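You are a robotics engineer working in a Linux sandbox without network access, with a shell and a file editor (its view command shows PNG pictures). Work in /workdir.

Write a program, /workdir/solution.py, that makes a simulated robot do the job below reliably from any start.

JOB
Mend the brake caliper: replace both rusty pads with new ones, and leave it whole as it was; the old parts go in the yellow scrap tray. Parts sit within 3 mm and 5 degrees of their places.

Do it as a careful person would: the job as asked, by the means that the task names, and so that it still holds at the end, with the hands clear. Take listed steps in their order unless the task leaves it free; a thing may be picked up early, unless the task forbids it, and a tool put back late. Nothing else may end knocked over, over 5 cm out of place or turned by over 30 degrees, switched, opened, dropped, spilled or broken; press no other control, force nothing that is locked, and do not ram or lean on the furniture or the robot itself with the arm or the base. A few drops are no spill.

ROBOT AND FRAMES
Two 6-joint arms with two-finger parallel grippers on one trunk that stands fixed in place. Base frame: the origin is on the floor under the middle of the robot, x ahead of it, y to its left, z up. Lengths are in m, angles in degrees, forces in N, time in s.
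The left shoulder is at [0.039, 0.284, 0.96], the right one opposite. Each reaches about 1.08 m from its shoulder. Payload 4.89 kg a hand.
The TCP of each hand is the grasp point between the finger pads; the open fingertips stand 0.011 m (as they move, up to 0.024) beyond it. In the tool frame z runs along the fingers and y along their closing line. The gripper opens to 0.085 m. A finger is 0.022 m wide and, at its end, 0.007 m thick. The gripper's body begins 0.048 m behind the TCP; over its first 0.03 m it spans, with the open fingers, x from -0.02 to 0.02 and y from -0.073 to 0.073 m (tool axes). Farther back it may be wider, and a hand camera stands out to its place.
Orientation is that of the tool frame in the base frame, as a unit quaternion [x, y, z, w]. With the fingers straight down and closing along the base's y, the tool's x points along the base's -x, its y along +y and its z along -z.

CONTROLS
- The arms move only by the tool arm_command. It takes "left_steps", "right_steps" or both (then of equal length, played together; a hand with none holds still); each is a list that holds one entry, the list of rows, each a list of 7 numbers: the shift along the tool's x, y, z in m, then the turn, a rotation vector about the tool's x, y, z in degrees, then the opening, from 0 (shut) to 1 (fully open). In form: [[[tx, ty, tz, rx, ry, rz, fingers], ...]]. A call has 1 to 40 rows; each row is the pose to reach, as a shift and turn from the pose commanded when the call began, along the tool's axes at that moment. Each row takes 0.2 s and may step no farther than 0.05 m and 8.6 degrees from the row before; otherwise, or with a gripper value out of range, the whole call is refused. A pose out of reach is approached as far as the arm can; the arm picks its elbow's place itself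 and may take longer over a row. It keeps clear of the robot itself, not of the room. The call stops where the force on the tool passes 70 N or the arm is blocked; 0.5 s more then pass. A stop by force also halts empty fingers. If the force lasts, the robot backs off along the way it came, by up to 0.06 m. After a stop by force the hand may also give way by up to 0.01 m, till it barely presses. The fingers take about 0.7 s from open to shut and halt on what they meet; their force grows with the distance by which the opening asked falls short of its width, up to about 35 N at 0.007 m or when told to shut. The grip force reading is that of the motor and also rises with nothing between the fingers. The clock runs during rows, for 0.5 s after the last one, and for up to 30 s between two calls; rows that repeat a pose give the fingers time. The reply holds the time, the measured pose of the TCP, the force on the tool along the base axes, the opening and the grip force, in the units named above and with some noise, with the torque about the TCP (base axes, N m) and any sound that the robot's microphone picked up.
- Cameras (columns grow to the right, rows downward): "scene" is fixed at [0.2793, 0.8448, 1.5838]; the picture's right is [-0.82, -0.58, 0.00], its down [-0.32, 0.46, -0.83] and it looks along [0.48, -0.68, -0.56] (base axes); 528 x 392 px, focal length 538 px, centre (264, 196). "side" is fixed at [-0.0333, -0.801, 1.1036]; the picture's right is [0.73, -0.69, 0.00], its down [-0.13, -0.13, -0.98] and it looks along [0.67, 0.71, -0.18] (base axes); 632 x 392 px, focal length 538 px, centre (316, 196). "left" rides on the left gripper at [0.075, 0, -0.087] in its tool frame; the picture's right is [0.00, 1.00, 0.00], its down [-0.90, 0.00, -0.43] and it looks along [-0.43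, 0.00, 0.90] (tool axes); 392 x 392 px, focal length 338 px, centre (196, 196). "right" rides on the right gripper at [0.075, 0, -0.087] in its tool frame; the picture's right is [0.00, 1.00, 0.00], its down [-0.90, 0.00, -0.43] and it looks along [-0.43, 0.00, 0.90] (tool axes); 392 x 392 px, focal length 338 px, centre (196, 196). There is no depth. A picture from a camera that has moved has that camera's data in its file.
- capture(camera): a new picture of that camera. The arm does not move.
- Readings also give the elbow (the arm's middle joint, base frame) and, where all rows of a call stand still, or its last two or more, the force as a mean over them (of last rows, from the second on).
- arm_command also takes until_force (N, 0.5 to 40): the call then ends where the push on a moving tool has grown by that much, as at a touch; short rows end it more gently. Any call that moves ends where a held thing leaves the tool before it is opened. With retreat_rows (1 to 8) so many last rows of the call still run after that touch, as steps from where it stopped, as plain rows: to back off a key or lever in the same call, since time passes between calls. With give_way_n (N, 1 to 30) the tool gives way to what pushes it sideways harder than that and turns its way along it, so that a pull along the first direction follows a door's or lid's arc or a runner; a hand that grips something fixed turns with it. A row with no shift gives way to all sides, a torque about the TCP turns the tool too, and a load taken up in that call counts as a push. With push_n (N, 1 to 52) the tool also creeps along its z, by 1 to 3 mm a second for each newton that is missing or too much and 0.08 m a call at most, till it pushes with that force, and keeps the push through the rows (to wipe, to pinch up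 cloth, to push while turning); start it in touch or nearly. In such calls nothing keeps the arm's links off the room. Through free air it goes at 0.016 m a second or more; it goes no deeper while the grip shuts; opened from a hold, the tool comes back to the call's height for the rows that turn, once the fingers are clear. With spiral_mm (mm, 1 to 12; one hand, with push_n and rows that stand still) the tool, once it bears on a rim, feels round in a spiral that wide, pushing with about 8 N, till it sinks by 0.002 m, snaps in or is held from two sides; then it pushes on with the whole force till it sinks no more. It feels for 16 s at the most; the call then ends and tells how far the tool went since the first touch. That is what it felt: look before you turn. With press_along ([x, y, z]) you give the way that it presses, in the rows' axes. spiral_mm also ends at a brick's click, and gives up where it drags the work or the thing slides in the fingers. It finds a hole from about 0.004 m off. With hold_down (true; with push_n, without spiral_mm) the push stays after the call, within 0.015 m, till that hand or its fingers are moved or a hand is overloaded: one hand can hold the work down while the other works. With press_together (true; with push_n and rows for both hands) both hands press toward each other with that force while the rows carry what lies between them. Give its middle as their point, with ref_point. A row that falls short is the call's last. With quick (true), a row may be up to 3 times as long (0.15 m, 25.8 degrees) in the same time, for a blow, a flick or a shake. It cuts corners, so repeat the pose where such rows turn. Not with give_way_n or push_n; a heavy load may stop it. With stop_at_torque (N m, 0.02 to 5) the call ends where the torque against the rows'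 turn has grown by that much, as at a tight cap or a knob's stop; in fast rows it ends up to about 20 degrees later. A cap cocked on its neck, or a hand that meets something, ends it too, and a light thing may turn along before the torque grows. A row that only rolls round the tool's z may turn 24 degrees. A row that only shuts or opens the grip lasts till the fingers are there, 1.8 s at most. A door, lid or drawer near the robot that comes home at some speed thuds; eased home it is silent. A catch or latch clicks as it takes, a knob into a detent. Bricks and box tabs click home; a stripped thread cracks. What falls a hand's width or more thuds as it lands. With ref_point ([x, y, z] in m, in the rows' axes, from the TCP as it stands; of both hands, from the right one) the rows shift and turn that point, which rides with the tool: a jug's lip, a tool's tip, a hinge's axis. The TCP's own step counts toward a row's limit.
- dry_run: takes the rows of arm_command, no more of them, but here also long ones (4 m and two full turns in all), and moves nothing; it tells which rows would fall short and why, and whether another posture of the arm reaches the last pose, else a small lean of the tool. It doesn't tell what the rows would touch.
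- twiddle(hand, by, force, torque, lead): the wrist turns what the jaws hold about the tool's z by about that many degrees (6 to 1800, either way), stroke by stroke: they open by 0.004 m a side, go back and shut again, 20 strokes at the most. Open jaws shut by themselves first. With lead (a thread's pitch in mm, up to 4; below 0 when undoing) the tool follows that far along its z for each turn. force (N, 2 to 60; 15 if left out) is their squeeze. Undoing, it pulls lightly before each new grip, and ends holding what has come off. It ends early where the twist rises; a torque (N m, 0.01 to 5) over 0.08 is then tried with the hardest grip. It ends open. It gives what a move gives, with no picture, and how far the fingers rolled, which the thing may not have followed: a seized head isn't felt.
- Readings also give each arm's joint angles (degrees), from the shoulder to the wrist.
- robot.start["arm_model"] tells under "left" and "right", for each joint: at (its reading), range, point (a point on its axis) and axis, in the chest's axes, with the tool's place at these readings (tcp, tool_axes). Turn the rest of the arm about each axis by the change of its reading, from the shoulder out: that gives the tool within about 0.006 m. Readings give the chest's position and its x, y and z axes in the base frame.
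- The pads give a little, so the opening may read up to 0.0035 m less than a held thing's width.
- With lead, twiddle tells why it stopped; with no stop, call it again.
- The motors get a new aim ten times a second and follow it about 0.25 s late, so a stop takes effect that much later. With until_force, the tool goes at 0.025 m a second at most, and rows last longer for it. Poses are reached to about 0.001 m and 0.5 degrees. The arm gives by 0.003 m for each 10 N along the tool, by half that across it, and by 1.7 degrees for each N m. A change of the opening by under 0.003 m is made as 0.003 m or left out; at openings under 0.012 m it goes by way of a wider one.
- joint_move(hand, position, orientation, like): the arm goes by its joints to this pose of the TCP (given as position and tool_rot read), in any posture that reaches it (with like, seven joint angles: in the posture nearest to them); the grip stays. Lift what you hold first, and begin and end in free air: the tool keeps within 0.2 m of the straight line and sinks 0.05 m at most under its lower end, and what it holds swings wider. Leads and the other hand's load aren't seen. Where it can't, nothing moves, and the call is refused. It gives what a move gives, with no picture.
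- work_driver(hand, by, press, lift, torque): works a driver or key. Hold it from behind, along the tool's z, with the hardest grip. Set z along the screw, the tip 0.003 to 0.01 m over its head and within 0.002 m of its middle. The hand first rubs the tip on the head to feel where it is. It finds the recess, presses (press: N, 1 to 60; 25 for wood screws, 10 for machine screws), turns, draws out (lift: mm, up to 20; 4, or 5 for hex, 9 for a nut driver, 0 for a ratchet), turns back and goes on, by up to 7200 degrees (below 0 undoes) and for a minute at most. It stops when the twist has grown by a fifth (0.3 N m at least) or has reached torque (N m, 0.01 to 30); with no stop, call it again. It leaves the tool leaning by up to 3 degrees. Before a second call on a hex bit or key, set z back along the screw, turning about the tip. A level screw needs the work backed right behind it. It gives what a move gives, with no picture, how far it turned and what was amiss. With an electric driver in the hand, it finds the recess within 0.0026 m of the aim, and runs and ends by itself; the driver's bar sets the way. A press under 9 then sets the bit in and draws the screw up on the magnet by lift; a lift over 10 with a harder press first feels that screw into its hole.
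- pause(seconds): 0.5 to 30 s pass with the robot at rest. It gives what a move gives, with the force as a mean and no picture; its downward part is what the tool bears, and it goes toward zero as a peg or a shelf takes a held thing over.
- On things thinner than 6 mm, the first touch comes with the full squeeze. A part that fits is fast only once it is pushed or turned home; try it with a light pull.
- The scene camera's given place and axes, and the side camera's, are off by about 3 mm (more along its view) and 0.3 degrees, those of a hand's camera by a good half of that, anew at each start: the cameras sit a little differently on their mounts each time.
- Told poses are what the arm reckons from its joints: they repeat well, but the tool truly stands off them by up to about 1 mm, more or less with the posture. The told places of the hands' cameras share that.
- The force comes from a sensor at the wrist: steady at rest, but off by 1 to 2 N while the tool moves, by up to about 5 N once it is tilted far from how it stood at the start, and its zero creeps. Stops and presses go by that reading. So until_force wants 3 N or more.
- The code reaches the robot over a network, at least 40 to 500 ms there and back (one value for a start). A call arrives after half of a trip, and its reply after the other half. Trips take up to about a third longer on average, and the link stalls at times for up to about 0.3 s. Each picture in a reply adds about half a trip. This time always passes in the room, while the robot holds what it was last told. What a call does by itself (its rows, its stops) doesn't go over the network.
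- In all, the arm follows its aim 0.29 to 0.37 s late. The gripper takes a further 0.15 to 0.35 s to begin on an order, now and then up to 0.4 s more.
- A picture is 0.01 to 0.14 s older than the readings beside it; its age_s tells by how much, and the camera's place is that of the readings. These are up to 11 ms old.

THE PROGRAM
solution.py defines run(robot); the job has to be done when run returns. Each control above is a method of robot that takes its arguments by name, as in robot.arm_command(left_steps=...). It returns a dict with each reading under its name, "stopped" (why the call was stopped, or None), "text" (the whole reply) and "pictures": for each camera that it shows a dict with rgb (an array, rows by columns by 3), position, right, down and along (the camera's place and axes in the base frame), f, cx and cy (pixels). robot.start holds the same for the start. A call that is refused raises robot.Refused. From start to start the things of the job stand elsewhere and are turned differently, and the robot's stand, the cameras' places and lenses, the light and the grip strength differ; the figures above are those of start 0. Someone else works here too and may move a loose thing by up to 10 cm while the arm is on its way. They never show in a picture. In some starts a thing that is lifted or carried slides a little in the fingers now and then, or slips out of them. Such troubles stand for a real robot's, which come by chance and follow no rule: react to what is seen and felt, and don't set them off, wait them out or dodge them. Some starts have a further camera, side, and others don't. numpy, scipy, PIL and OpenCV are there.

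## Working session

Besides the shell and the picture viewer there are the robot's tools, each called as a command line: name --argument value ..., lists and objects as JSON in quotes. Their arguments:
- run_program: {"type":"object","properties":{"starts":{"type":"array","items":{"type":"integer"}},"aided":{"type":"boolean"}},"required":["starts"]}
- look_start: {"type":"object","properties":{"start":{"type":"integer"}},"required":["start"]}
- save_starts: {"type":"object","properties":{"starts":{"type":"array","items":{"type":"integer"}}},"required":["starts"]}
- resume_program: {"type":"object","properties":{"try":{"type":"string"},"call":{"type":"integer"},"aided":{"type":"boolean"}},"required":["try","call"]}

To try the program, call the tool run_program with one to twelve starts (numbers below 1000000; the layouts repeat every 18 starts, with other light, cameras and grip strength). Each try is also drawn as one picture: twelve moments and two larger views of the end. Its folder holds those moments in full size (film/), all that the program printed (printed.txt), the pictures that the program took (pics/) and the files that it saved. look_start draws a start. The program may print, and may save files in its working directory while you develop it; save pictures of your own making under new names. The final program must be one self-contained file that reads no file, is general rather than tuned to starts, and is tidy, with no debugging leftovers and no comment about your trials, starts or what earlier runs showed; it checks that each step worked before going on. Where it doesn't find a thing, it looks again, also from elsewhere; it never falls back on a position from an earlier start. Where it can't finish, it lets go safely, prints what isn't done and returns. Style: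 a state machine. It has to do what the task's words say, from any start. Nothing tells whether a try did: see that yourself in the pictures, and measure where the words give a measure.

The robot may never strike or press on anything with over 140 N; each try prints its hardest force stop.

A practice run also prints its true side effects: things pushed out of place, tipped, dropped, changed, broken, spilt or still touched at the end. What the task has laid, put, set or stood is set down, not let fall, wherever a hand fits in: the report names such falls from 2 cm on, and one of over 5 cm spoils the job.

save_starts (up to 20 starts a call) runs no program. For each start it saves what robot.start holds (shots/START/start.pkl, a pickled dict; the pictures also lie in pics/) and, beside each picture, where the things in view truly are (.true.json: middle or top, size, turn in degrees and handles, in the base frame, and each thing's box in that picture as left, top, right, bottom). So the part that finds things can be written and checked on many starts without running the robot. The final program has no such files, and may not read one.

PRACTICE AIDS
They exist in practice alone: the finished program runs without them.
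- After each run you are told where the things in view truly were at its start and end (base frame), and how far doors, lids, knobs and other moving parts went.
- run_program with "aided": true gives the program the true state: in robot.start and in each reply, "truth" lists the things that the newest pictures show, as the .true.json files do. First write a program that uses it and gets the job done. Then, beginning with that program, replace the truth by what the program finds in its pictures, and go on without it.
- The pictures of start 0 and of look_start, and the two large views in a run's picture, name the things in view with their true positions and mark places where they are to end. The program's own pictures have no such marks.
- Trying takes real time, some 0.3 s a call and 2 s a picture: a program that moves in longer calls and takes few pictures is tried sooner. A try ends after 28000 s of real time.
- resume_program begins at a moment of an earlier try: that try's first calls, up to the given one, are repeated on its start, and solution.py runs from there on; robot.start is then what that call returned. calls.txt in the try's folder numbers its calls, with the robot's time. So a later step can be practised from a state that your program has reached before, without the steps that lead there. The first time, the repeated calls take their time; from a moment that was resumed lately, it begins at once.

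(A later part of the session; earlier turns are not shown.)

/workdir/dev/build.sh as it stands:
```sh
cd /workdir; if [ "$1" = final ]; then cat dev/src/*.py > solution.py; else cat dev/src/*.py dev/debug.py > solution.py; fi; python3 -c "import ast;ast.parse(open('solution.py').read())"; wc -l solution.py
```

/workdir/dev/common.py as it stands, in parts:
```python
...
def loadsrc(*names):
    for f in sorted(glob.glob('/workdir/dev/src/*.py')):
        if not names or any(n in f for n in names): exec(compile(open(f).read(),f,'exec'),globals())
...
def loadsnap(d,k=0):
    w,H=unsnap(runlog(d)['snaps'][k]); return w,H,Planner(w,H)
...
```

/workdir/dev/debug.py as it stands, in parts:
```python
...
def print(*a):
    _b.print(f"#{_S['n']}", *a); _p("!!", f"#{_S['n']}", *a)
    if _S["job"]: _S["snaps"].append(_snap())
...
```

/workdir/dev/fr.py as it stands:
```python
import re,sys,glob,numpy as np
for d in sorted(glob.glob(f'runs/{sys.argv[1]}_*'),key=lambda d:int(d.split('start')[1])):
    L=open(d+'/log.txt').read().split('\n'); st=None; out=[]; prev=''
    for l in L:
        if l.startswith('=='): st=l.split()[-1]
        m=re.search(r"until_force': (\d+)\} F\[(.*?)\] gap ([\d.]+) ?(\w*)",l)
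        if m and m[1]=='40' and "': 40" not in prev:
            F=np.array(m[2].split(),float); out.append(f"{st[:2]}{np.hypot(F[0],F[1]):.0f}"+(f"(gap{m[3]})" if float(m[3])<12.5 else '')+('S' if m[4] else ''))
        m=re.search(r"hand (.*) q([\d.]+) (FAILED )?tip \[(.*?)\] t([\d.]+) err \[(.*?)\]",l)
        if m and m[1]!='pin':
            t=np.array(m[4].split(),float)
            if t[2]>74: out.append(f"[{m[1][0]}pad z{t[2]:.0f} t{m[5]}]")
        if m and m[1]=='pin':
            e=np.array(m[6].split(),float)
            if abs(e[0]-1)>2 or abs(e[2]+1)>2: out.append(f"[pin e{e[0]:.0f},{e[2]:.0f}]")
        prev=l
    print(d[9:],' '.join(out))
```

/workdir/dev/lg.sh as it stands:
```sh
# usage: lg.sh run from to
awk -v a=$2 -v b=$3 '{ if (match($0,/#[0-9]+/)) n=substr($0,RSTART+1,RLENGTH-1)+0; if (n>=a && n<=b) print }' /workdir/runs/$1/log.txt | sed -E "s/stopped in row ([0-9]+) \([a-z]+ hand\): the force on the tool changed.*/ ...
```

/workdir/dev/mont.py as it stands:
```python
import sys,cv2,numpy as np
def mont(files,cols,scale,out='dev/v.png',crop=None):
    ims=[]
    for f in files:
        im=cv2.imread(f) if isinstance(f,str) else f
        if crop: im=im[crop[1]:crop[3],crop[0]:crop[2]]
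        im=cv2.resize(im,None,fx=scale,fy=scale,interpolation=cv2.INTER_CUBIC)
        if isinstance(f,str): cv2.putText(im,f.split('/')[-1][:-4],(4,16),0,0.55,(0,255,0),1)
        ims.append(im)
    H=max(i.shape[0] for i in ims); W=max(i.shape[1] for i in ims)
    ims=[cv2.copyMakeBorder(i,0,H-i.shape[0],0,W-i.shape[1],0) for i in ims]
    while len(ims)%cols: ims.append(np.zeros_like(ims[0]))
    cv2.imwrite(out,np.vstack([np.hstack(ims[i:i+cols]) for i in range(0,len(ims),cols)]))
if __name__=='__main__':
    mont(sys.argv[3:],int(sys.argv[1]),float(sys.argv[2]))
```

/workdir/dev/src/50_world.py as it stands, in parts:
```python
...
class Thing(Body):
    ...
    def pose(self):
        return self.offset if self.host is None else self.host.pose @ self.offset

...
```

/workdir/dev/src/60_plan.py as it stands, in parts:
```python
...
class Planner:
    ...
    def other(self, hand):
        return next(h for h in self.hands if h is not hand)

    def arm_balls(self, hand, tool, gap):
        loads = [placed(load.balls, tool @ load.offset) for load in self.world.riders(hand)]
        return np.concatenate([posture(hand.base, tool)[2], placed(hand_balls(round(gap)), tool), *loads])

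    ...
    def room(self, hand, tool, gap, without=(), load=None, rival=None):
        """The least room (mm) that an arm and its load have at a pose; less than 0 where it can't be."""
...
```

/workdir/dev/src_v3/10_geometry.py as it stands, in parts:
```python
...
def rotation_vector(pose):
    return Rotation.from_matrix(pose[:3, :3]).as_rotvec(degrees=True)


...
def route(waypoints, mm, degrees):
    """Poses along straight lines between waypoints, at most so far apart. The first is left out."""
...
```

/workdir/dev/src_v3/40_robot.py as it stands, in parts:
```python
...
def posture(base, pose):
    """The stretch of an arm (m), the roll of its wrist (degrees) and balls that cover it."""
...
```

run_program --starts '[301,303,312,313,314,315,316,317,318,328]' --aided true

```text
start 301: the program ran to its end; ended at 553 s after 203 calls; force stops 0; side effects: none; picture: runs/016_start301/film.png
truly, at the start (base frame, m): red caliper middle [0.873, 0.098, 0.784], turned 27.0 degrees; new blue pad middle [0.66, 0.042, 0.787], turned 0.0 degrees; new blue pad middle [0.66, -0.022, 0.787], turned 180.0 degrees; pad pin middle [0.853, 0.08, 0.82], turned 27.0 degrees; pad pin middle [0.899, 0.104, 0.82], turned 27.0 degrees; rusty pad middle [0.863, 0.118, 0.807], turned 27.0 degrees; rusty pad middle [0.883, 0.078, 0.807], turned -153.0 degrees; scrap top [0.88, -0.097, 0.744], turned 0.0 degrees; brake pad leaflet middle [0.707, 0.35, 0.873], turned 3.0 degrees
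truly, at the end (base frame, m): red caliper middle [0.874, 0.098, 0.784], turned 27.0 degrees; new blue pad middle [0.866, 0.114, 0.807], turned 27.0 degrees; new blue pad middle [0.883, 0.081, 0.807], turned -153.0 degrees; pad pin middle [0.901, 0.101, 0.82], turned 27.0 degrees; pad pin middle [0.854, 0.079, 0.82], turned 27.0 degrees; rusty pad middle [0.926, -0.098, 0.748], turned -90.0 degrees; rusty pad middle [0.817, -0.096, 0.748], turned 0.0 degrees; scrap top [0.88, -0.097, 0.744], turned 0.0 degrees; brake pad leaflet middle [0.707, 0.35, 0.873], turned 3.0 degrees
#203 Both pads are changed.

start 303: the program ran to its end; ended at 482 s after 201 calls; force stops 0; side effects: none; picture: runs/016_start303/film.png
truly, at the start (base frame, m): red caliper middle [0.901, -0.144, 0.784], turned -61.0 degrees; new blue pad middle [0.842, 0.09, 0.787], turned -90.0 degrees; new blue pad middle [0.778, 0.09, 0.787], turned 90.0 degrees; pad pin middle [0.882, -0.125, 0.82], turned -61.0 degrees; pad pin middle [0.908, -0.171, 0.82], turned -61.0 degrees; rusty pad middle [0.921, -0.133, 0.807], turned -61.0 degrees; rusty pad middle [0.882, -0.155, 0.807], turned 119.0 degrees; scrap top [0.703, -0.13, 0.744], turned -90.0 degrees; yellow scrap tray middle [0.703, -0.13, 0.754], turned -90.0 degrees
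truly, at the end (base frame, m): red caliper middle [0.902, -0.145, 0.784], turned -61.0 degrees; new blue pad middle [0.918, -0.135, 0.807], turned -61.0 degrees; new blue pad middle [0.885, -0.154, 0.807], turned 119.0 degrees; pad pin middle [0.883, -0.125, 0.82], turned -61.0 degrees; pad pin middle [0.908, -0.171, 0.82], turned -61.0 degrees; rusty pad middle [0.703, -0.177, 0.748], turned 0.0 degrees; rusty pad middle [0.703, -0.069, 0.748], turned 0.0 degrees; scrap top [0.703, -0.13, 0.744], turned -90.0 degrees
#201 Both pads are changed.

start 312: the program ran to its end; ended at 487 s after 199 calls; force stops 0; side effects: none; picture: runs/016_start312/film.png
truly, at the start (base frame, m): red caliper middle [0.904, -0.179, 0.784], turned -57.0 degrees; new blue pad middle [0.842, 0.14, 0.787], turned -90.0 degrees; new blue pad middle [0.778, 0.14, 0.787], turned 90.0 degrees; pad pin middle [0.884, -0.161, 0.82], turned -57.0 degrees; pad pin middle [0.912, -0.205, 0.82], turned -57.0 degrees; rusty pad middle [0.923, -0.167, 0.807], turned -57.0 degrees; rusty pad middle [0.885, -0.191, 0.807], turned 123.0 degrees; scrap top [0.703, -0.08, 0.744], turned -90.0 degrees; yellow scrap tray middle [0.703, -0.08, 0.754], turned -90.0 degrees
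truly, at the end (base frame, m): red caliper middle [0.905, -0.18, 0.784], turned -57.0 degrees; new blue pad middle [0.921, -0.169, 0.807], turned -57.0 degrees; new blue pad middle [0.889, -0.19, 0.807], turned 123.0 degrees; pad pin middle [0.885, -0.162, 0.82], turned -58.0 degrees; pad pin middle [0.913, -0.205, 0.82], turned -57.0 degrees; rusty pad middle [0.703, -0.034, 0.748], turned 180.0 degrees; rusty pad middle [0.703, -0.14, 0.748], turned -180.0 degrees; scrap top [0.703, -0.08, 0.744], turned -90.0 degrees
#199 Both pads are changed.

start 313: the program ran to its end; ended at 521 s after 201 calls; force stops 0; side effects: none; picture: runs/016_start313/film.png
truly, at the start (base frame, m): red caliper middle [0.896, -0.087, 0.784], turned -61.0 degrees; new blue pad middle [0.842, 0.14, 0.787], turned -90.0 degrees; new blue pad middle [0.778, 0.14, 0.787], turned 90.0 degrees; pad pin middle [0.877, -0.068, 0.82], turned -61.0 degrees; pad pin middle [0.902, -0.114, 0.82], turned -61.0 degrees; rusty pad middle [0.916, -0.076, 0.807], turned -61.0 degrees; rusty pad middle [0.877, -0.098, 0.807], turned 119.0 degrees; scrap top [0.703, -0.08, 0.744], turned -90.0 degrees; yellow scrap tray middle [0.703, -0.08, 0.754], turned -90.0 degrees
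truly, at the end (base frame, m): red caliper middle [0.897, -0.088, 0.784], turned -62.0 degrees; new blue pad middle [0.913, -0.079, 0.807], turned -61.0 degrees; new blue pad middle [0.88, -0.097, 0.807], turned 119.0 degrees; pad pin middle [0.878, -0.068, 0.82], turned -62.0 degrees; pad pin middle [0.903, -0.114, 0.82], turned -62.0 degrees; rusty pad middle [0.702, -0.034, 0.748], turned 180.0 degrees; rusty pad middle [0.703, -0.129, 0.748], turned 0.0 degrees; scrap top [0.703, -0.08, 0.744], turned -90.0 degrees
#201 Both pads are changed.

start 314: the program ran to its end; ended at 520 s after 201 calls; force stops 0; side effects: none; picture: runs/016_start314/film.png
truly, at the start (base frame, m): red caliper middle [0.895, -0.107, 0.784], turned -103.0 degrees; new blue pad middle [0.842, 0.09, 0.787], turned -90.0 degrees; new blue pad middle [0.778, 0.09, 0.787], turned 90.0 degrees; pad pin middle [0.894, -0.08, 0.82], turned -103.0 degrees; pad pin middle [0.883, -0.131, 0.82], turned -103.0 degrees; rusty pad middle [0.917, -0.112, 0.807], turned -103.0 degrees; rusty pad middle [0.873, -0.102, 0.807], turned 77.0 degrees; scrap top [0.703, -0.13, 0.744], turned -90.0 degrees; yellow scrap tray middle [0.703, -0.13, 0.754], turned -90.0 degrees
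truly, at the end (base frame, m): red caliper middle [0.896, -0.107, 0.784], turned -103.0 degrees; new blue pad middle [0.914, -0.112, 0.807], turned -103.0 degrees; new blue pad middle [0.877, -0.103, 0.807], turned 77.0 degrees; pad pin middle [0.895, -0.08, 0.82], turned -103.0 degrees; pad pin middle [0.883, -0.131, 0.82], turned -103.0 degrees; rusty pad middle [0.702, -0.176, 0.748], turned 0.0 degrees; rusty pad middle [0.703, -0.071, 0.748], turned 0.0 degrees; scrap top [0.703, -0.13, 0.744], turned -90.0 degrees
#201 Both pads are changed.

start 315: the program ran to its end; ended at 537 s after 203 calls; force stops 0; side effects: none; picture: runs/016_start315/film.png
truly, at the start (base frame, m): red caliper middle [0.905, -0.09, 0.784], turned -97.0 degrees; new blue pad middle [0.842, 0.19, 0.787], turned -90.0 degrees; new blue pad middle [0.778, 0.19, 0.787], turned 90.0 degrees; pad pin middle [0.901, -0.063, 0.82], turned -97.0 degrees; pad pin middle [0.895, -0.115, 0.82], turned -97.0 degrees; rusty pad middle [0.927, -0.093, 0.807], turned -97.0 degrees; rusty pad middle [0.883, -0.087, 0.807], turned 83.0 degrees; scrap top [0.703, -0.03, 0.744], turned -90.0 degrees; yellow scrap tray middle [0.703, -0.03, 0.754], turned -90.0 degrees
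truly, at the end (base frame, m): red caliper middle [0.905, -0.09, 0.784], turned -97.0 degrees; new blue pad middle [0.924, -0.093, 0.807], turned -97.0 degrees; new blue pad middle [0.887, -0.088, 0.807], turned 83.0 degrees; pad pin middle [0.901, -0.063, 0.82], turned -97.0 degrees; pad pin middle [0.895, -0.115, 0.82], turned -97.0 degrees; rusty pad middle [0.703, 0.017, 0.748], turned 180.0 degrees; rusty pad middle [0.702, -0.09, 0.748], turned -179.0 degrees; scrap top [0.703, -0.03, 0.744], turned -90.0 degrees
#203 Both pads are changed.

start 316: the program ran to its end; ended at 541 s after 201 calls; force stops 0; side effects: none; picture: runs/016_start316/film.png
truly, at the start (base frame, m): red caliper middle [0.939, -0.187, 0.784], turned -85.0 degrees; new blue pad middle [0.842, 0.09, 0.787], turned -90.0 degrees; new blue pad middle [0.778, 0.09, 0.787], turned 90.0 degrees; pad pin middle [0.93, -0.161, 0.82], turned -85.0 degrees; pad pin middle [0.934, -0.213, 0.82], turned -85.0 degrees; rusty pad middle [0.962, -0.185, 0.807], turned -85.0 degrees; rusty pad middle [0.917, -0.188, 0.807], turned 95.0 degrees; scrap top [0.703, -0.13, 0.744], turned -90.0 degrees; yellow scrap tray middle [0.703, -0.13, 0.754], turned -90.0 degrees
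truly, at the end (base frame, m): red caliper middle [0.94, -0.187, 0.784], turned -86.0 degrees; new blue pad middle [0.958, -0.186, 0.807], turned -86.0 degrees; new blue pad middle [0.92, -0.188, 0.807], turned 94.0 degrees; pad pin middle [0.931, -0.161, 0.82], turned -85.0 degrees; pad pin middle [0.935, -0.213, 0.82], turned -86.0 degrees; rusty pad middle [0.703, -0.176, 0.748], turned 0.0 degrees; rusty pad middle [0.703, -0.083, 0.748], turned 0.0 degrees; scrap top [0.703, -0.13, 0.744], turned -90.0 degrees
#201 Both pads are changed.

start 317: the program ran to its end; ended at 521 s after 203 calls; force stops 0; side effects: none; picture: runs/016_start317/film.png
truly, at the start (base frame, m): red caliper middle [0.878, -0.029, 0.784], turned -80.0 degrees; new blue pad middle [0.842, 0.24, 0.787], turned -90.0 degrees; new blue pad middle [0.778, 0.24, 0.787], turned 90.0 degrees; pad pin middle [0.867, -0.004, 0.82], turned -80.0 degrees; pad pin middle [0.876, -0.055, 0.82], turned -80.0 degrees; rusty pad middle [0.901, -0.025, 0.807], turned -80.0 degrees; rusty pad middle [0.856, -0.032, 0.807], turned 100.0 degrees; scrap top [0.703, 0.02, 0.744], turned -90.0 degrees; yellow scrap tray middle [0.703, 0.02, 0.754], turned -90.0 degrees
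truly, at the end (base frame, m): red caliper middle [0.879, -0.029, 0.784], turned -80.0 degrees; new blue pad middle [0.897, -0.025, 0.807], turned -80.0 degrees; new blue pad middle [0.859, -0.032, 0.807], turned 100.0 degrees; pad pin middle [0.867, -0.004, 0.82], turned -80.0 degrees; pad pin middle [0.877, -0.056, 0.82], turned -80.0 degrees; rusty pad middle [0.703, 0.079, 0.748], turned 180.0 degrees; rusty pad middle [0.703, -0.029, 0.748], turned 0.0 degrees; scrap top [0.703, 0.02, 0.744], turned -90.0 degrees
#203 Both pads are changed.

start 318: the program ran to its end; ended at 492 s after 201 calls; force stops 0; side effects: none; picture: runs/016_start318/film.png
truly, at the start (base frame, m): red caliper middle [0.897, -0.107, 0.784], turned -98.0 degrees; new blue pad middle [0.842, 0.14, 0.787], turned -90.0 degrees; new blue pad middle [0.778, 0.14, 0.787], turned 90.0 degrees; pad pin middle [0.893, -0.08, 0.82], turned -98.0 degrees; pad pin middle [0.886, -0.131, 0.82], turned -98.0 degrees; rusty pad middle [0.919, -0.11, 0.807], turned -98.0 degrees; rusty pad middle [0.875, -0.104, 0.807], turned 82.0 degrees; scrap top [0.703, -0.08, 0.744], turned -90.0 degrees; yellow scrap tray middle [0.703, -0.08, 0.754], turned -90.0 degrees
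truly, at the end (base frame, m): red caliper middle [0.898, -0.107, 0.784], turned -98.0 degrees; new blue pad middle [0.916, -0.109, 0.807], turned -98.0 degrees; new blue pad middle [0.878, -0.104, 0.807], turned 82.0 degrees; pad pin middle [0.894, -0.08, 0.82], turned -98.0 degrees; pad pin middle [0.887, -0.132, 0.82], turned -98.0 degrees; rusty pad middle [0.703, -0.031, 0.748], turned -180.0 degrees; rusty pad middle [0.702, -0.139, 0.748], turned 180.0 degrees; scrap top [0.703, -0.08, 0.744], turned -90.0 degrees
#201 Both pads are changed.

start 328: the program ran to its end; ended at 522 s after 206 calls; force stops 0; side effects: none; picture: runs/016_start328/film.png
truly, at the start (base frame, m): red caliper middle [0.874, 0.115, 0.784], turned -17.0 degrees; new blue pad middle [0.66, 0.042, 0.787], turned 0.0 degrees; new blue pad middle [0.66, -0.022, 0.787], turned 180.0 degrees; pad pin middle [0.847, 0.116, 0.82], turned -17.0 degrees; pad pin middle [0.897, 0.101, 0.82], turned -17.0 degrees; rusty pad middle [0.881, 0.137, 0.807], turned -17.0 degrees; rusty pad middle [0.867, 0.094, 0.807], turned 163.0 degrees; scrap top [0.88, -0.097, 0.744], turned 0.0 degrees; brake pad leaflet middle [0.831, 0.365, 0.873], turned 5.0 degrees
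truly, at the end (base frame, m): red caliper middle [0.875, 0.115, 0.784], turned -17.0 degrees; new blue pad middle [0.869, 0.097, 0.807], turned 163.0 degrees; new blue pad middle [0.88, 0.133, 0.807], turned -17.0 degrees; pad pin middle [0.897, 0.101, 0.82], turned -16.0 degrees; pad pin middle [0.848, 0.116, 0.82], turned -17.0 degrees; rusty pad middle [0.832, -0.098, 0.748], turned -180.0 degrees; rusty pad middle [0.927, -0.099, 0.748], turned 0.0 degrees; scrap top [0.88, -0.097, 0.744], turned 0.0 degrees
#206 Both pads are changed.
```

```bash
cd /workdir; grep -h "slid q" runs/016_*/log.txt | sed -E 's/  +/ /g; s/yaw.*//' | awk '{printf "%s | ", $0} NR%3==0{print ""}'; echo; grep -h -A1 "until_force': 30" runs/016_*/log.txt | grep "until_force': 5" | sed -E "s/stopped in row ([0-9]+).*/STOP\1/; s/  +/ /g; s/.*F\[/[/" | tr '\n' '|'; echo; grep -c "until_force': 7.*stopped" runs/016_*/log.txt | tr '\n' ' '; echo; python3 dev/fr.py 016; grep -h "^cpu" runs/016_*/log.txt | tr '\n' ' '
```

```text
 #31 slid q0.64 [ 1. -0. -0.] err [1.1 0.3 0.9]  |  #57 slid q0.84 [ 0.1 -0. -0. ] err [0.9 0.6 0.2]  |  #31 slid q0.79 [ 1.8 -0. 0. ] err [ 2.1 0.8 -0.5]  | 
 #57 slid q0.89 [0.7 0. 0. ] err [ 2.2 -0.4 0.1]  |  #31 slid q0.66 [-0.4 0. 0. ] err [ 2.5 0.4 -0.3]  |  #56 slid q0.72 [0.4 0. 0. ] err [ 0.9 1. -0.1]  | 
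 #31 slid q0.66 [ 1.9 0. -0. ] err [ 2.1 -0.4 -0.4]  |  #57 slid q0.72 [0.2 0. 0. ] err [ 3.2 -0.2 -0.8]  |  #31 slid q0.51 [-0. -0. 0.] err [ 3. -0. -1.4]  | 
 #57 slid q0.74 [ 1. 0. -0.] err [ 2. -0.4 -0.9]  |  #31 slid q0.77 [-0.3 -0. 0. ] err [ 2.1 -0.6 -0.8]  |  #57 slid q0.74 [ 0.4 -0. 0. ] err [ 2.1 -0.5 -0.2]  | 
 #31 slid q0.49 [-0. 0. 0.] err [ 1.4 -0.4 -0.9]  |  #57 slid q0.57 [1.6 0. 0. ] err [ 1.8 0.2 -0.2]  |  #31 slid q0.56 [0.7 0. 0. ] err [ 1.3 -1.1 0. ]  | 
 #57 slid q0.66 [-0.1 0. 0. ] err [ 2.7 -0.3 -1.6]  |  #31 slid q0.78 [ 0.1 -0. 0. ] err [ 1.7 0.1 -0. ]  |  #57 slid q0.81 [0.3 0. 0. ] err [ 2.4 -0.5 -0.3]  | 
 #31 slid q0.55 [0.7 0. 0. ] err [0.8 0.1 0.2]  |  #57 slid q0.69 [ 0.2 -0. 0. ] err [1.5 0.1 0.1]  | 
[-0.7 0.6 0.7] gap 4.8 STOP4|[-0.8 -0.4 1.4] gap 13.4 STOP5|[-1. 0.1 -2.6] gap 13.3 STOP5|[-5.3 -1.5 -2.2] gap 13.7 STOP4|[-3.9 -2.9 -0.6] gap 13.7 STOP4|[-3.5 -3.2 -1. ] gap 13.7 STOP4|[0.6 1. 0.9] gap 13.2 STOP4|[-4.2 0.2 0.1] gap 13.6 STOP3|[-1.7 2. 0.7] gap 13.6 STOP4|[ 2.9 -0.4 0.1] gap 13.6 STOP4|[ 4. -1.1 -0.1] gap 13.7 STOP3|[ 2.4 -0.2 0.1] gap 13.7 STOP4|[-5.4 1.2 -1.2] gap 13.6 STOP5|[ 0.9 0.4 -1.2] gap 13.6 STOP5|[-2.5 0.2 -1.3] gap 13.7 STOP4|[ 1.2 1. -0.4] gap 13.7 STOP4|[-3. 1.7 -2.1] gap 13.7 STOP4|[ 2.7 0.9 -0.6] gap 13.7 STOP3|[-0.1 -0.3 0.2] gap 4.7 STOP4|
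runs/016_start301/log.txt:2 runs/016_start303/log.txt:2 runs/016_start312/log.txt:2 runs/016_start313/log.txt:1 runs/016_start314/log.txt:2 runs/016_start315/log.txt:3 runs/016_start316/log.txt:2 runs/016_start317/log.txt:2 runs/016_start318/log.txt:2 runs/016_start328/log.txt:5 
start301 718 71 1717 171 [pin e1,1] [pin e3,-2] 3418(gap0.0) 4019(gap0.0)
start303 819 81 [pin e4,0] 1516 151 2826(gap0.0) 3231(gap0.0)
start312 88 81 1610 161 2926(gap0.0) 3223(gap0.0)
start313 [pin e4,-1] 820 80 [pin e5,-0] 1714 170 [pin e1,1] 3231(gap0.0) 3731(gap0.0)
start314 712 72 1617 162 [pin e3,-1] 3327(gap0.0) 4028(gap0.0)
start315 814 81 1617 161 3230(gap0.0) 3830(gap0.0)
start316 714 72 1418 141 [pin e3,0] 2928(gap0.0) 3328(gap0.0)
start317 715 72 [pin e3,-2] 1618 162 [pin e3,-0] 3129(gap0.0) 3728(gap0.0)
start318 811 81 1813 181 3328(gap0.0) 4027(gap0.0)
start328 817 80 1822 181 [pin e-2,2] [pin e-2,2] [pin e-2,2] 3628(gap0.0) 4322(gap0.0)
cpu 53 cpu 44 cpu 44 cpu 51 cpu 57 cpu 53 cpu 47 cpu 51 cpu 56 cpu 56 
```

```bash
cd /workdir; cp -r dev/src dev/src_v4; sed -i 's/^DROPS = .*/DROPS = 0.55/' dev/debug.py; bash dev/build.sh
```

```text
1831 solution.py
```

run_program --starts '[330,331,332,333,334,335,336,337]' --aided true

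```text
start 330: the program ran to its end; ended at 32 s after 1 calls; force stops 0; side effects: none; picture: runs/017_start330/film.png
truly, at the start (base frame, m): red caliper middle [0.904, -0.179, 0.784], turned -57.0 degrees; new blue pad middle [0.842, 0.14, 0.787], turned -90.0 degrees; new blue pad middle [0.778, 0.14, 0.787], turned 90.0 degrees; pad pin middle [0.884, -0.161, 0.82], turned -57.0 degrees; pad pin middle [0.912, -0.205, 0.82], turned -57.0 degrees; rusty pad middle [0.923, -0.167, 0.807], turned -57.0 degrees; rusty pad middle [0.885, -0.191, 0.807], turned 123.0 degrees; scrap top [0.703, -0.08, 0.744], turned -90.0 degrees; yellow scrap tray middle [0.703, -0.08, 0.754], turned -90.0 degrees
truly, at the end (base frame, m): red caliper middle [0.904, -0.179, 0.784], turned -57.0 degrees; new blue pad middle [0.842, 0.14, 0.787], turned -90.0 degrees; new blue pad middle [0.778, 0.14, 0.787], turned 90.0 degrees; pad pin middle [0.884, -0.161, 0.82], turned -57.0 degrees; pad pin middle [0.912, -0.205, 0.82], turned -57.0 degrees; rusty pad middle [0.923, -0.167, 0.807], turned -57.0 degrees; rusty pad middle [0.885, -0.191, 0.807], turned 123.0 degrees; scrap top [0.703, -0.08, 0.744], turned -90.0 degrees
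#0 survey: no clear path
#0 survey: no clear path
#0 survey: no clear path
#0 survey: no clear path
#0 survey: no clear path
#0 survey: no clear path
#0 survey: no clear path
#0 survey: no clear path
#0 survey: no clear path
#0 survey: no clear path
#0 survey: no clear path
#0 survey: no clear path
#0 survey: no clear path
#0 survey: no clear path
#0 survey: no clear path
#1 Not done: 2 rusty pad(s) not in the tray, 2 new pad(s) not fitted, 2 pin(s) not home.

start 331: the program ran to its end; ended at 1885 s after 663 calls; force stops 0; side effects: none; picture: runs/017_start331/film.png
truly, at the start (base frame, m): red caliper middle [0.896, -0.087, 0.784], turned -61.0 degrees; new blue pad middle [0.842, 0.14, 0.787], turned -90.0 degrees; new blue pad middle [0.778, 0.14, 0.787], turned 90.0 degrees; pad pin middle [0.877, -0.068, 0.82], turned -61.0 degrees; pad pin middle [0.902, -0.114, 0.82], turned -61.0 degrees; rusty pad middle [0.916, -0.076, 0.807], turned -61.0 degrees; rusty pad middle [0.877, -0.098, 0.807], turned 119.0 degrees; scrap top [0.703, -0.08, 0.744], turned -90.0 degrees; yellow scrap tray middle [0.703, -0.08, 0.754], turned -90.0 degrees
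truly, at the end (base frame, m): red caliper middle [0.897, -0.088, 0.784], turned -62.0 degrees; new blue pad middle [0.913, -0.079, 0.807], turned -62.0 degrees; new blue pad middle [0.842, 0.139, 0.787], turned -90.0 degrees; pad pin middle [0.819, -0.27, 0.761], turned -90.0 degrees; pad pin middle [0.818, -0.31, 0.761], turned -90.0 degrees; rusty pad middle [0.704, -0.035, 0.748], turned -90.0 degrees; rusty pad middle [0.703, -0.144, 0.748], turned 180.0 degrees; scrap top [0.703, -0.084, 0.744], turned -90.0 degrees
#88 (let fall)
#91 scrap_pad: the rusty pad slipped out of the fingers
#156 (let fall)
#159 fit_pad: the new pad slipped out of the fingers
#329 fit_pad: the new pad slipped out of the fingers
#361 fit_pad: the new pad slipped out of the fingers
#591 fit_pad: the new pad slipped out of the fingers
#663 Not done: 0 rusty pad(s) not in the tray, 1 new pad(s) not fitted, 2 pin(s) not home.

start 332: the program ran to its end; ended at 698 s after 226 calls; force stops 0; side effects: none; picture: runs/017_start332/film.png
truly, at the start (base frame, m): red caliper middle [0.895, -0.107, 0.784], turned -103.0 degrees; new blue pad middle [0.842, 0.09, 0.787], turned -90.0 degrees; new blue pad middle [0.778, 0.09, 0.787], turned 90.0 degrees; pad pin middle [0.894, -0.08, 0.82], turned -103.0 degrees; pad pin middle [0.883, -0.131, 0.82], turned -103.0 degrees; rusty pad middle [0.917, -0.112, 0.807], turned -103.0 degrees; rusty pad middle [0.873, -0.102, 0.807], turned 77.0 degrees; scrap top [0.703, -0.13, 0.744], turned -90.0 degrees; yellow scrap tray middle [0.703, -0.13, 0.754], turned -90.0 degrees
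truly, at the end (base frame, m): red caliper middle [0.896, -0.107, 0.784], turned -103.0 degrees; new blue pad middle [0.914, -0.111, 0.807], turned -103.0 degrees; new blue pad middle [0.877, -0.103, 0.807], turned 77.0 degrees; pad pin middle [0.895, -0.08, 0.82], turned -102.0 degrees; pad pin middle [0.883, -0.131, 0.82], turned -103.0 degrees; rusty pad middle [0.703, -0.081, 0.748], turned 0.0 degrees; rusty pad middle [0.703, -0.191, 0.748], turned -180.0 degrees; scrap top [0.703, -0.13, 0.744], turned -90.0 degrees
#61 (let fall)
#64 set_aside: the pin slipped out of the fingers
#226 Both pads are changed.

start 333: the simulator could not run this start; take another

start 334: the program ran to its end; ended at 744 s after 248 calls; force stops 0; side effects: none; picture: runs/017_start334/film.png
truly, at the start (base frame, m): red caliper middle [0.939, -0.187, 0.784], turned -85.0 degrees; new blue pad middle [0.842, 0.09, 0.787], turned -90.0 degrees; new blue pad middle [0.778, 0.09, 0.787], turned 90.0 degrees; pad pin middle [0.93, -0.161, 0.82], turned -85.0 degrees; pad pin middle [0.934, -0.213, 0.82], turned -85.0 degrees; rusty pad middle [0.962, -0.185, 0.807], turned -85.0 degrees; rusty pad middle [0.917, -0.188, 0.807], turned 95.0 degrees; scrap top [0.703, -0.13, 0.744], turned -90.0 degrees; yellow scrap tray middle [0.703, -0.13, 0.754], turned -90.0 degrees
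truly, at the end (base frame, m): red caliper middle [0.94, -0.187, 0.784], turned -86.0 degrees; new blue pad middle [0.959, -0.185, 0.807], turned -85.0 degrees; new blue pad middle [0.921, -0.189, 0.807], turned 94.0 degrees; pad pin middle [0.931, -0.162, 0.82], turned -86.0 degrees; pad pin middle [0.935, -0.213, 0.82], turned -86.0 degrees; rusty pad middle [0.702, -0.176, 0.748], turned 0.0 degrees; rusty pad middle [0.703, -0.07, 0.748], turned -1.0 degrees; scrap top [0.703, -0.13, 0.744], turned -90.0 degrees
#128 (let fall)
#131 thread_pin: the pin slipped out of the fingers
#154 set_aside: the pin slipped out of the fingers
#248 Both pads are changed.

start 335: the program ran to its end; ended at 882 s after 287 calls; force stops 0; side effects: bp worn1 was dropped, not set down; picture: runs/017_start335/film.png
truly, at the start (base frame, m): red caliper middle [0.878, -0.029, 0.784], turned -80.0 degrees; new blue pad middle [0.842, 0.24, 0.787], turned -90.0 degrees; new blue pad middle [0.778, 0.24, 0.787], turned 90.0 degrees; pad pin middle [0.867, -0.004, 0.82], turned -80.0 degrees; pad pin middle [0.876, -0.055, 0.82], turned -80.0 degrees; rusty pad middle [0.901, -0.025, 0.807], turned -80.0 degrees; rusty pad middle [0.856, -0.032, 0.807], turned 100.0 degrees; scrap top [0.703, 0.02, 0.744], turned -90.0 degrees; yellow scrap tray middle [0.703, 0.02, 0.754], turned -90.0 degrees
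truly, at the end (base frame, m): red caliper middle [0.879, -0.029, 0.784], turned -80.0 degrees; new blue pad middle [0.842, 0.24, 0.787], turned -90.0 degrees; new blue pad middle [0.778, 0.24, 0.787], turned 90.0 degrees; pad pin middle [0.814, -0.137, 0.745], turned -95.0 degrees; pad pin middle [0.819, -0.21, 0.761], turned -90.0 degrees; rusty pad middle [0.798, -0.109, 0.762], turned 47.0 degrees; rusty pad middle [0.703, 0.078, 0.748], turned -1.0 degrees; scrap top [0.703, 0.02, 0.744], turned -90.0 degrees
#62 (let fall)
#65 set_aside: the pin slipped out of the fingers
#100 (let fall)
#103 scrap_pad: the rusty pad slipped out of the fingers
#118 scrap_pad: no hand can take the rusty pad to its place
#132 scrap_pad: no hand can take the rusty pad to its place
#146 scrap_pad: no hand can take the rusty pad to its place
#160 scrap_pad: no hand can take the rusty pad to its place
#174 scrap_pad: no hand can take the rusty pad to its place
#188 scrap_pad: no hand can take the rusty pad to its place
#202 scrap_pad: no hand can take the rusty pad to its place
#216 scrap_pad: no hand can take the rusty pad to its place
#230 scrap_pad: no hand can take the rusty pad to its place
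#244 scrap_pad: no hand can take the rusty pad to its place
#258 scrap_pad: no hand can take the rusty pad to its place
#272 scrap_pad: no hand can take the rusty pad to its place
#286 scrap_pad: no hand can take the rusty pad to its place
#287 Not done: 1 rusty pad(s) not in the tray, 2 new pad(s) not fitted, 2 pin(s) not home.

start 336: the program did not end by itself; ended at 494 s after 186 calls; force stops 0; side effects: none; picture: runs/017_start336/film.png
truly, at the start (base frame, m): red caliper middle [0.897, -0.107, 0.784], turned -98.0 degrees; new blue pad middle [0.842, 0.14, 0.787], turned -90.0 degrees; new blue pad middle [0.778, 0.14, 0.787], turned 90.0 degrees; pad pin middle [0.893, -0.08, 0.82], turned -98.0 degrees; pad pin middle [0.886, -0.131, 0.82], turned -98.0 degrees; rusty pad middle [0.919, -0.11, 0.807], turned -98.0 degrees; rusty pad middle [0.875, -0.104, 0.807], turned 82.0 degrees; scrap top [0.703, -0.08, 0.744], turned -90.0 degrees; yellow scrap tray middle [0.703, -0.08, 0.754], turned -90.0 degrees
truly, at the end (base frame, m): red caliper middle [0.897, -0.107, 0.784], turned -98.0 degrees; new blue pad middle [0.918, 0.104, 0.781], turned 88.0 degrees; new blue pad middle [0.778, 0.14, 0.787], turned 90.0 degrees; pad pin middle [0.819, -0.271, 0.761], turned -90.0 degrees; pad pin middle [0.821, -0.31, 0.761], turned -90.0 degrees; rusty pad middle [0.704, -0.035, 0.748], turned -180.0 degrees; rusty pad middle [0.703, -0.14, 0.748], turned -180.0 degrees; scrap top [0.703, -0.08, 0.744], turned -90.0 degrees; yellow scrap tray middle [0.703, -0.08, 0.754], turned -90.0 degrees
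#100 (let fall)
#103 fit_pad: the new pad slipped out of the fingers
#125 fit_pad: the fingers missed the new pad
#147 set_aside: the new pad slipped out of the fingers

start 337: the simulator could not run this start; take another
```

```bash
cd /workdir; ls runs/017_start336; tail -5 runs/017_start336/printed.txt | cut -c1-300; tail -3 runs/017_start336/calls.txt; bash dev/lg.sh 017_start336 100 200 190 | grep -v "find \| uf\|{uf10}"; cat > /tmp/t.py <<'EOF'
exec(open('/workdir/dev/common.py').read()); loadsrc()
np.set_printoptions(precision=3,suppress=True,linewidth=200)
w,H,P=loadsnap('017_start330',0)
for h in H:
    o=P.other(h); print(h.name,h.pose[:3,3],rotation_vector(h.pose),posture(h.base,h.pose)[:2])
    for p in route([h.pose,h.home],15,7): print(round(P.room(h,p,85,rival=P.arm_balls(o,o.pose,85)),1),end=' ')
    print(P.room(h,h.pose,85))
EOF
python3 /tmp/t.py
```

```text
calls.txt
film
film.png
log.txt
pics
printed.txt
solution.py
#100 (let fall)
#103 fit_pad: the new pad slipped out of the fingers
#125 fit_pad: the fingers missed the new pad
#147 set_aside: the new pad slipped out of the fingers
184 490.1 s capture
185 494.2 s arm_command
186 494.4 s capture
 #100 DROP at [890.9 -5. 848.6]
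!! #103 fit_pad: the new pad slipped out of the fingers
 #118 seek new pad q0.80 c1.20 err [6.2 -0.1 1.4] yaw 140.0/-173 tilt 90.8/90 in None [990.4 116.3 748.8] [4.4 -90.7 5.7] 6s
== #118 fit_pad cpu 48
 #121 see new pad q0.92 err [-0.1 -0. -0.4] yaw 170.9/-173 tilt 90.2/90 in None [992.1 117. 742.1] [5.4 -90.1 5.5]
 #122 319s l {uf8} F[0.8 0.4 -0.4] gap 38.1 STOP12
!! #125 fit_pad: the fingers missed the new pad
 #140 seek new pad q0.79 c1.20 err [6.2 -0.4 0.6] yaw 107.1/-173 tilt 90.3/90 in None [991.2 115.8 748.4] [3.5 -90.3 5.8] 7s
== #140 fit_pad cpu 68
 #143 see new pad q0.93 err [0.2 0.1 -0.1] yaw 97.7/-173 tilt 90.0/90 in None [991.8 117. 742.2] [5.3 -89.9 5.6]
 #144 383s l {uf8} F[-2.5 -0.5 4.1] gap 38.1 
 took new pad left tip [-1.1 0. 72.4] t62 cam [0.5 -0. -0.9] gap 24.0
 #146 387s l {uf15} F[0.7 0.9 -2.9] gap 24.0 
 #147 390s l {} F[1.1 1. -1.7] gap 0.0 stopped in row 5 (left hand): the held thing left the tool; the comman
!! #147 set_aside: the new pad slipped out of the fingers
 #162 seek new pad q0.46 c1.22 FAILED 5s
 #176 seek new pad q0.23 c1.01 FAILED 11s
right [ 0.68  -0.416  1.021] [  0. 180.   0.] (np.float64(0.5893962753332067), np.float64(-12.087410022864011))
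-7.8 -5.5 -3.2 -0.9 1.4 3.7 6.1 8.4 10.8 13.2 15.6 18.0 20.4 22.9 25.4 27.9 30.0 -10.094576948719402
left [0.418 0.573 1.126] [  0. 180.   0.] (np.float64(0.48702828502255596), np.float64(43.22845859770239))
-71.6 -63.8 -56.1 -48.4 -40.8 -33.2 -25.6 -18.0 -10.3 -2.4 5.5 13.6 22.0 30.0 -79.47255716392021
```

```bash
cd /workdir; free -m; cat /sys/fs/cgroup/memory.max /sys/fs/cgroup/memory.peak /sys/fs/cgroup/memory.events 2>/dev/null; ulimit -a | grep -i "mem\|cpu\|file size"; ls -la runs/017_start33[3567] 2>/dev/null | head -40; du -sh runs; df -h /workdir | tail -1; grep -h "^cpu" runs/017_*/log.txt
```

```text
               total        used        free      shared  buff/cache   available
Mem:            3984         354        3422          13         435        3630
Swap:              0           0           0
core file size              (blocks, -c) 0
file size                   (blocks, -f) unlimited
max locked memory           (kbytes, -l) 8192
max memory size             (kbytes, -m) unlimited
cpu time                   (seconds, -t) unlimited
virtual memory              (kbytes, -v) unlimited
runs/017_start333:
total 132
drwxr-xr-x   4 agent agent  4096 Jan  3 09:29 .
drwxr-xr-x 101 agent agent  4096 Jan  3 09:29 ..
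drwxr-xr-x   2 agent agent 12288 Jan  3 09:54 .link
-rw-r--r--   1 agent agent  7342 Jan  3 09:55 log.txt
drwxr-xr-x   2 agent agent  4096 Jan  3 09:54 pics
-rw-r--r--   1 agent agent   358 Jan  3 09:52 printed.txt
-rw-r--r--   1 agent agent 96282 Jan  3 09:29 solution.py

runs/017_start335:
total 50052
drwxr-xr-x   4 agent agent     4096 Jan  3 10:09 .
drwxr-xr-x 101 agent agent     4096 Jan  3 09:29 ..
-rw-r--r--   1 agent agent     6306 Jan  1  1970 calls.txt
drwxr-xr-x   2 agent agent     4096 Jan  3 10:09 film
-rw-r--r--   1 agent agent  1340153 Jan  1  1970 film.png
-rw-r--r--   1 agent agent 49758368 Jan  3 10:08 log.pkl
-rw-r--r--   1 agent agent     9080 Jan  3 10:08 log.txt
drwxr-xr-x   2 agent agent    12288 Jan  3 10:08 pics
-rw-r--r--   1 agent agent     1009 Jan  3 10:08 printed.txt
-rw-r--r--   1 agent agent    96282 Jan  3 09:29 solution.py

runs/017_start336:
total 1508
drwxr-xr-x   4 agent agent    4096 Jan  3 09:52 .
drwxr-xr-x 101 agent agent    4096 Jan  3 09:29 ..
-rw-r--r--   1 agent agent    4076 Jan  1  1970 calls.txt
drwxr-xr-x   2 agent agent    4096 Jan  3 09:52 film
-rw-r--r--   1 agent agent 1409434 Jan  1  1970 film.png
-rw-r--r--   1 agent agent    7773 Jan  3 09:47 log.txt
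drwxr-xr-x   2 agent agent    4096 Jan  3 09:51 pics
-rw-r--r--   1 agent agent     169 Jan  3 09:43 printed.txt
-rw-r--r--   1 agent agent   96282 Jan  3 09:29 solution.py

runs/017_start337:
total 132
drwxr-xr-x   4 agent agent  4096 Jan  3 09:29 .
drwxr-xr-x 101 agent agent  4096 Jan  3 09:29 ..
drwxr-xr-x   2 agent agent 12288 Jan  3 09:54 .link
3.7G	runs
/dev/vda        252G  5.2G   76G   7% /
cpu 35
cpu 422
cpu 147
cpu 161
cpu 288
```

```bash
cd /workdir; bash dev/lg.sh 017_start331 150 260 175 | grep -v "find \|{uf10}" | cut -c1-165 | head -60
```

```text
 #152 see new pad q0.92 err [0.8 -0.3 -1.4] yaw -0.1/-180 tilt 0.6/0 in pad rack [-37.1 -0.1 4.2] [-0.1 0.6 0. ]
 #153 403s r {uf8} F[0.1 -0.5 -1.3] gap 38.4 
 took new pad right tip [4.1 0. 69.9] t28 cam [-0.9 0. -0.5] gap 24.0
 #155 407s r {uf15} F[0.5 -0.8 -3.9] gap 24.0 
 #156 DROP at [813.4 44.9 849.2]
!! #159 fit_pad: the new pad slipped out of the fingers
 #174 seek new pad q0.48 c1.20 FAILED 6s
 #188 seek new pad q0.29 c0.93 FAILED 14s
 #198 seek new pad q0.73 c0.85 err [0.4 -0.3 0.2] yaw 6.2/-172 tilt 61.8/61 in None [818.4 38.9 742.7] [5.3 -61.6 6.8] 14s
== #198 fit_pad cpu 157
 #201 see new pad q0.88 err [0.1 -0.1 -0.6] yaw 6.8/-172 tilt 61.3/61 in None [818.8 38.6 741.7] [4.5 -61.2 6.7]
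 #202 573s l {uf8} F[-0.8 0.1 0.1] gap 38.0 
 took new pad left tip [-4.1 0. 69.9] t28 cam [0.9 -0. -0.5] gap 24.0
 #204 577s l {uf15} F[0. -0.1 -3.3] gap 24.0 
 #208 hand new pad q0.84 tip [-3.5 0.2 71.6] t21.6 err [-1.2 -0.2 -1.9] yaw -179.4/1 tilt 5.7/5
 #208 see pad rack q0.99 
 #210 hand new pad q0.89 tip [-3.7 0.2 71.7] t21.7 err [-1.6 -0.1 -1.4] yaw -179.8/0 tilt 0.5/0
 #210 see pad rack q0.99 
 #211 710s l {uf6} F[-0.1 0.4 -2. ] gap 24.0 STOP16
 release at [1. 0.4 -0.2]
 #214 see new pad q0.90 err [-1.4 -0.5 -2. ] yaw -179.9/0 tilt 0.8/0 in pad rack [35.2 -0.5 5.2] [-1.1 -0. -179.9]
== #214 fit_pad cpu 182
 #216 see new pad q0.88 err [-1.8 -0.7 -1.7] yaw -179.9/0 tilt 1.0/0 in pad rack [35.4 -0.3 5.5] [-1.4 -0. -179.9]
 #217 723s l {uf8} F[-0.5 -0.1 -0.1] gap 38.4 
 took new pad left tip [-4.1 0. 69.9] t28 cam [0.9 -0. -0.5] gap 24.0
 #219 728s l {uf15} F[-0.4 -0.2 -3.4] gap 24.0 
 #221 hand new pad q0.86 tip [-4.9 0.2 69.2] t25.9 err [-1.8 -0.1 -1.2] yaw -179.5/1 tilt 2.1/1
 #221 see pad rack q0.99 
 #222 738s l {uf6} F[-0.4 0. -2.8] gap 24.0 STOP16
 release at [-1. -0.1 0.1]
 #225 see new pad q0.86 err [-1.9 0.1 -1.9] yaw -179.9/0 tilt 0.7/0 in pad rack [36.9 0. 5.2] [-0.8 -0.1 -179.8]
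== #225 fit_pad cpu 188
 #227 see new pad q0.87 err [-2. 0.1 -1.7] yaw -179.9/0 tilt 1.0/0 in pad rack [36.8 0.1 5.4] [-1.2 -0.1 -179.8]
 #228 752s l {uf8} F[-0.2 -0.1 -0.8] gap 38.4 
 took new pad left tip [-4.1 0. 69.9] t28 cam [0.9 -0. -0.5] gap 24.0
 #230 756s l {uf15} F[-0.3 -0.2 -3.8] gap 24.0 
 #232 hand new pad q0.84 tip [-5.3 0.3 68.9] t26.3 err [-1.6 -0.8 -1.5] yaw -179.5/1 tilt 1.3/0
 #232 see pad rack q0.98 
 #233 769s l {uf6} F[-0.4 -0.2 -2.7] gap 24.0 STOP16
 release at [-1.1 -0.3 -0.1]
 #236 see new pad q0.86 err [-1.5 -0.3 -1.8] yaw -180.0/0 tilt 0.8/0 in pad rack [37.2 0.4 5.3] [0.8 0.1 180. ]
== #236 fit_pad cpu 195
 #238 see new pad q0.86 err [-1.3 -0.2 -1.6] yaw 180.0/0 tilt 0.8/0 in pad rack [36.9 0.2 5.5] [0.9 0.1 179.9]
 #239 783s l {uf8} F[-0.4 0. -0.8] gap 38.4 
 took new pad left tip [-4.1 0. 69.9] t28 cam [0.9 -0. -0.5] gap 24.0
 #241 788s l {uf15} F[0. -0.2 -4.2] gap 24.0 
 #243 hand new pad q0.81 tip [-5.1 0.1 69.1] t26.4 err [-1.5 -0.4 -1.4] yaw 180.0/0 tilt 0.9/0
 #243 see pad rack q0.98 
 #244 800s l {uf6} F[0.2 -0.6 -2.6] gap 24.0 STOP16
 release at [-1.2 0.3 0.2]
 #247 see new pad q0.86 err [-1.8 -0.8 -1.8] yaw 180.0/0 tilt 0.6/0 in pad rack [37.7 -0.2 5.5] [0.4 0.1 179.9]
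== #247 fit_pad cpu 202
 #249 see new pad q0.87 err [-1.8 -0.7 -1.7] yaw -180.0/0 tilt 1.1/0 in pad rack [37.4 -0.3 5.6] [1.2 0.1 179.9]
 #250 812s l {uf8} F[-0.6 -0.2 -1.5] gap 38.4 
 took new pad left tip [-4.1 0. 69.9] t28 cam [0.9 -0. -0.5] gap 24.0
 #252 817s l {uf15} F[-0.4 0.2 -4. ] gap 24.0 
 #254 hand new pad q0.88 tip [-5.1 0.4 69.9] t26.4 err [-2. 0. -1.] yaw -179.8/0 tilt 1.3/1
 #254 see pad rack q0.98 
 #255 828s l {uf6} F[-0.2 -0.1 -2.7] gap 24.0 STOP16
 release at [-0.6 0. 0.1]
```

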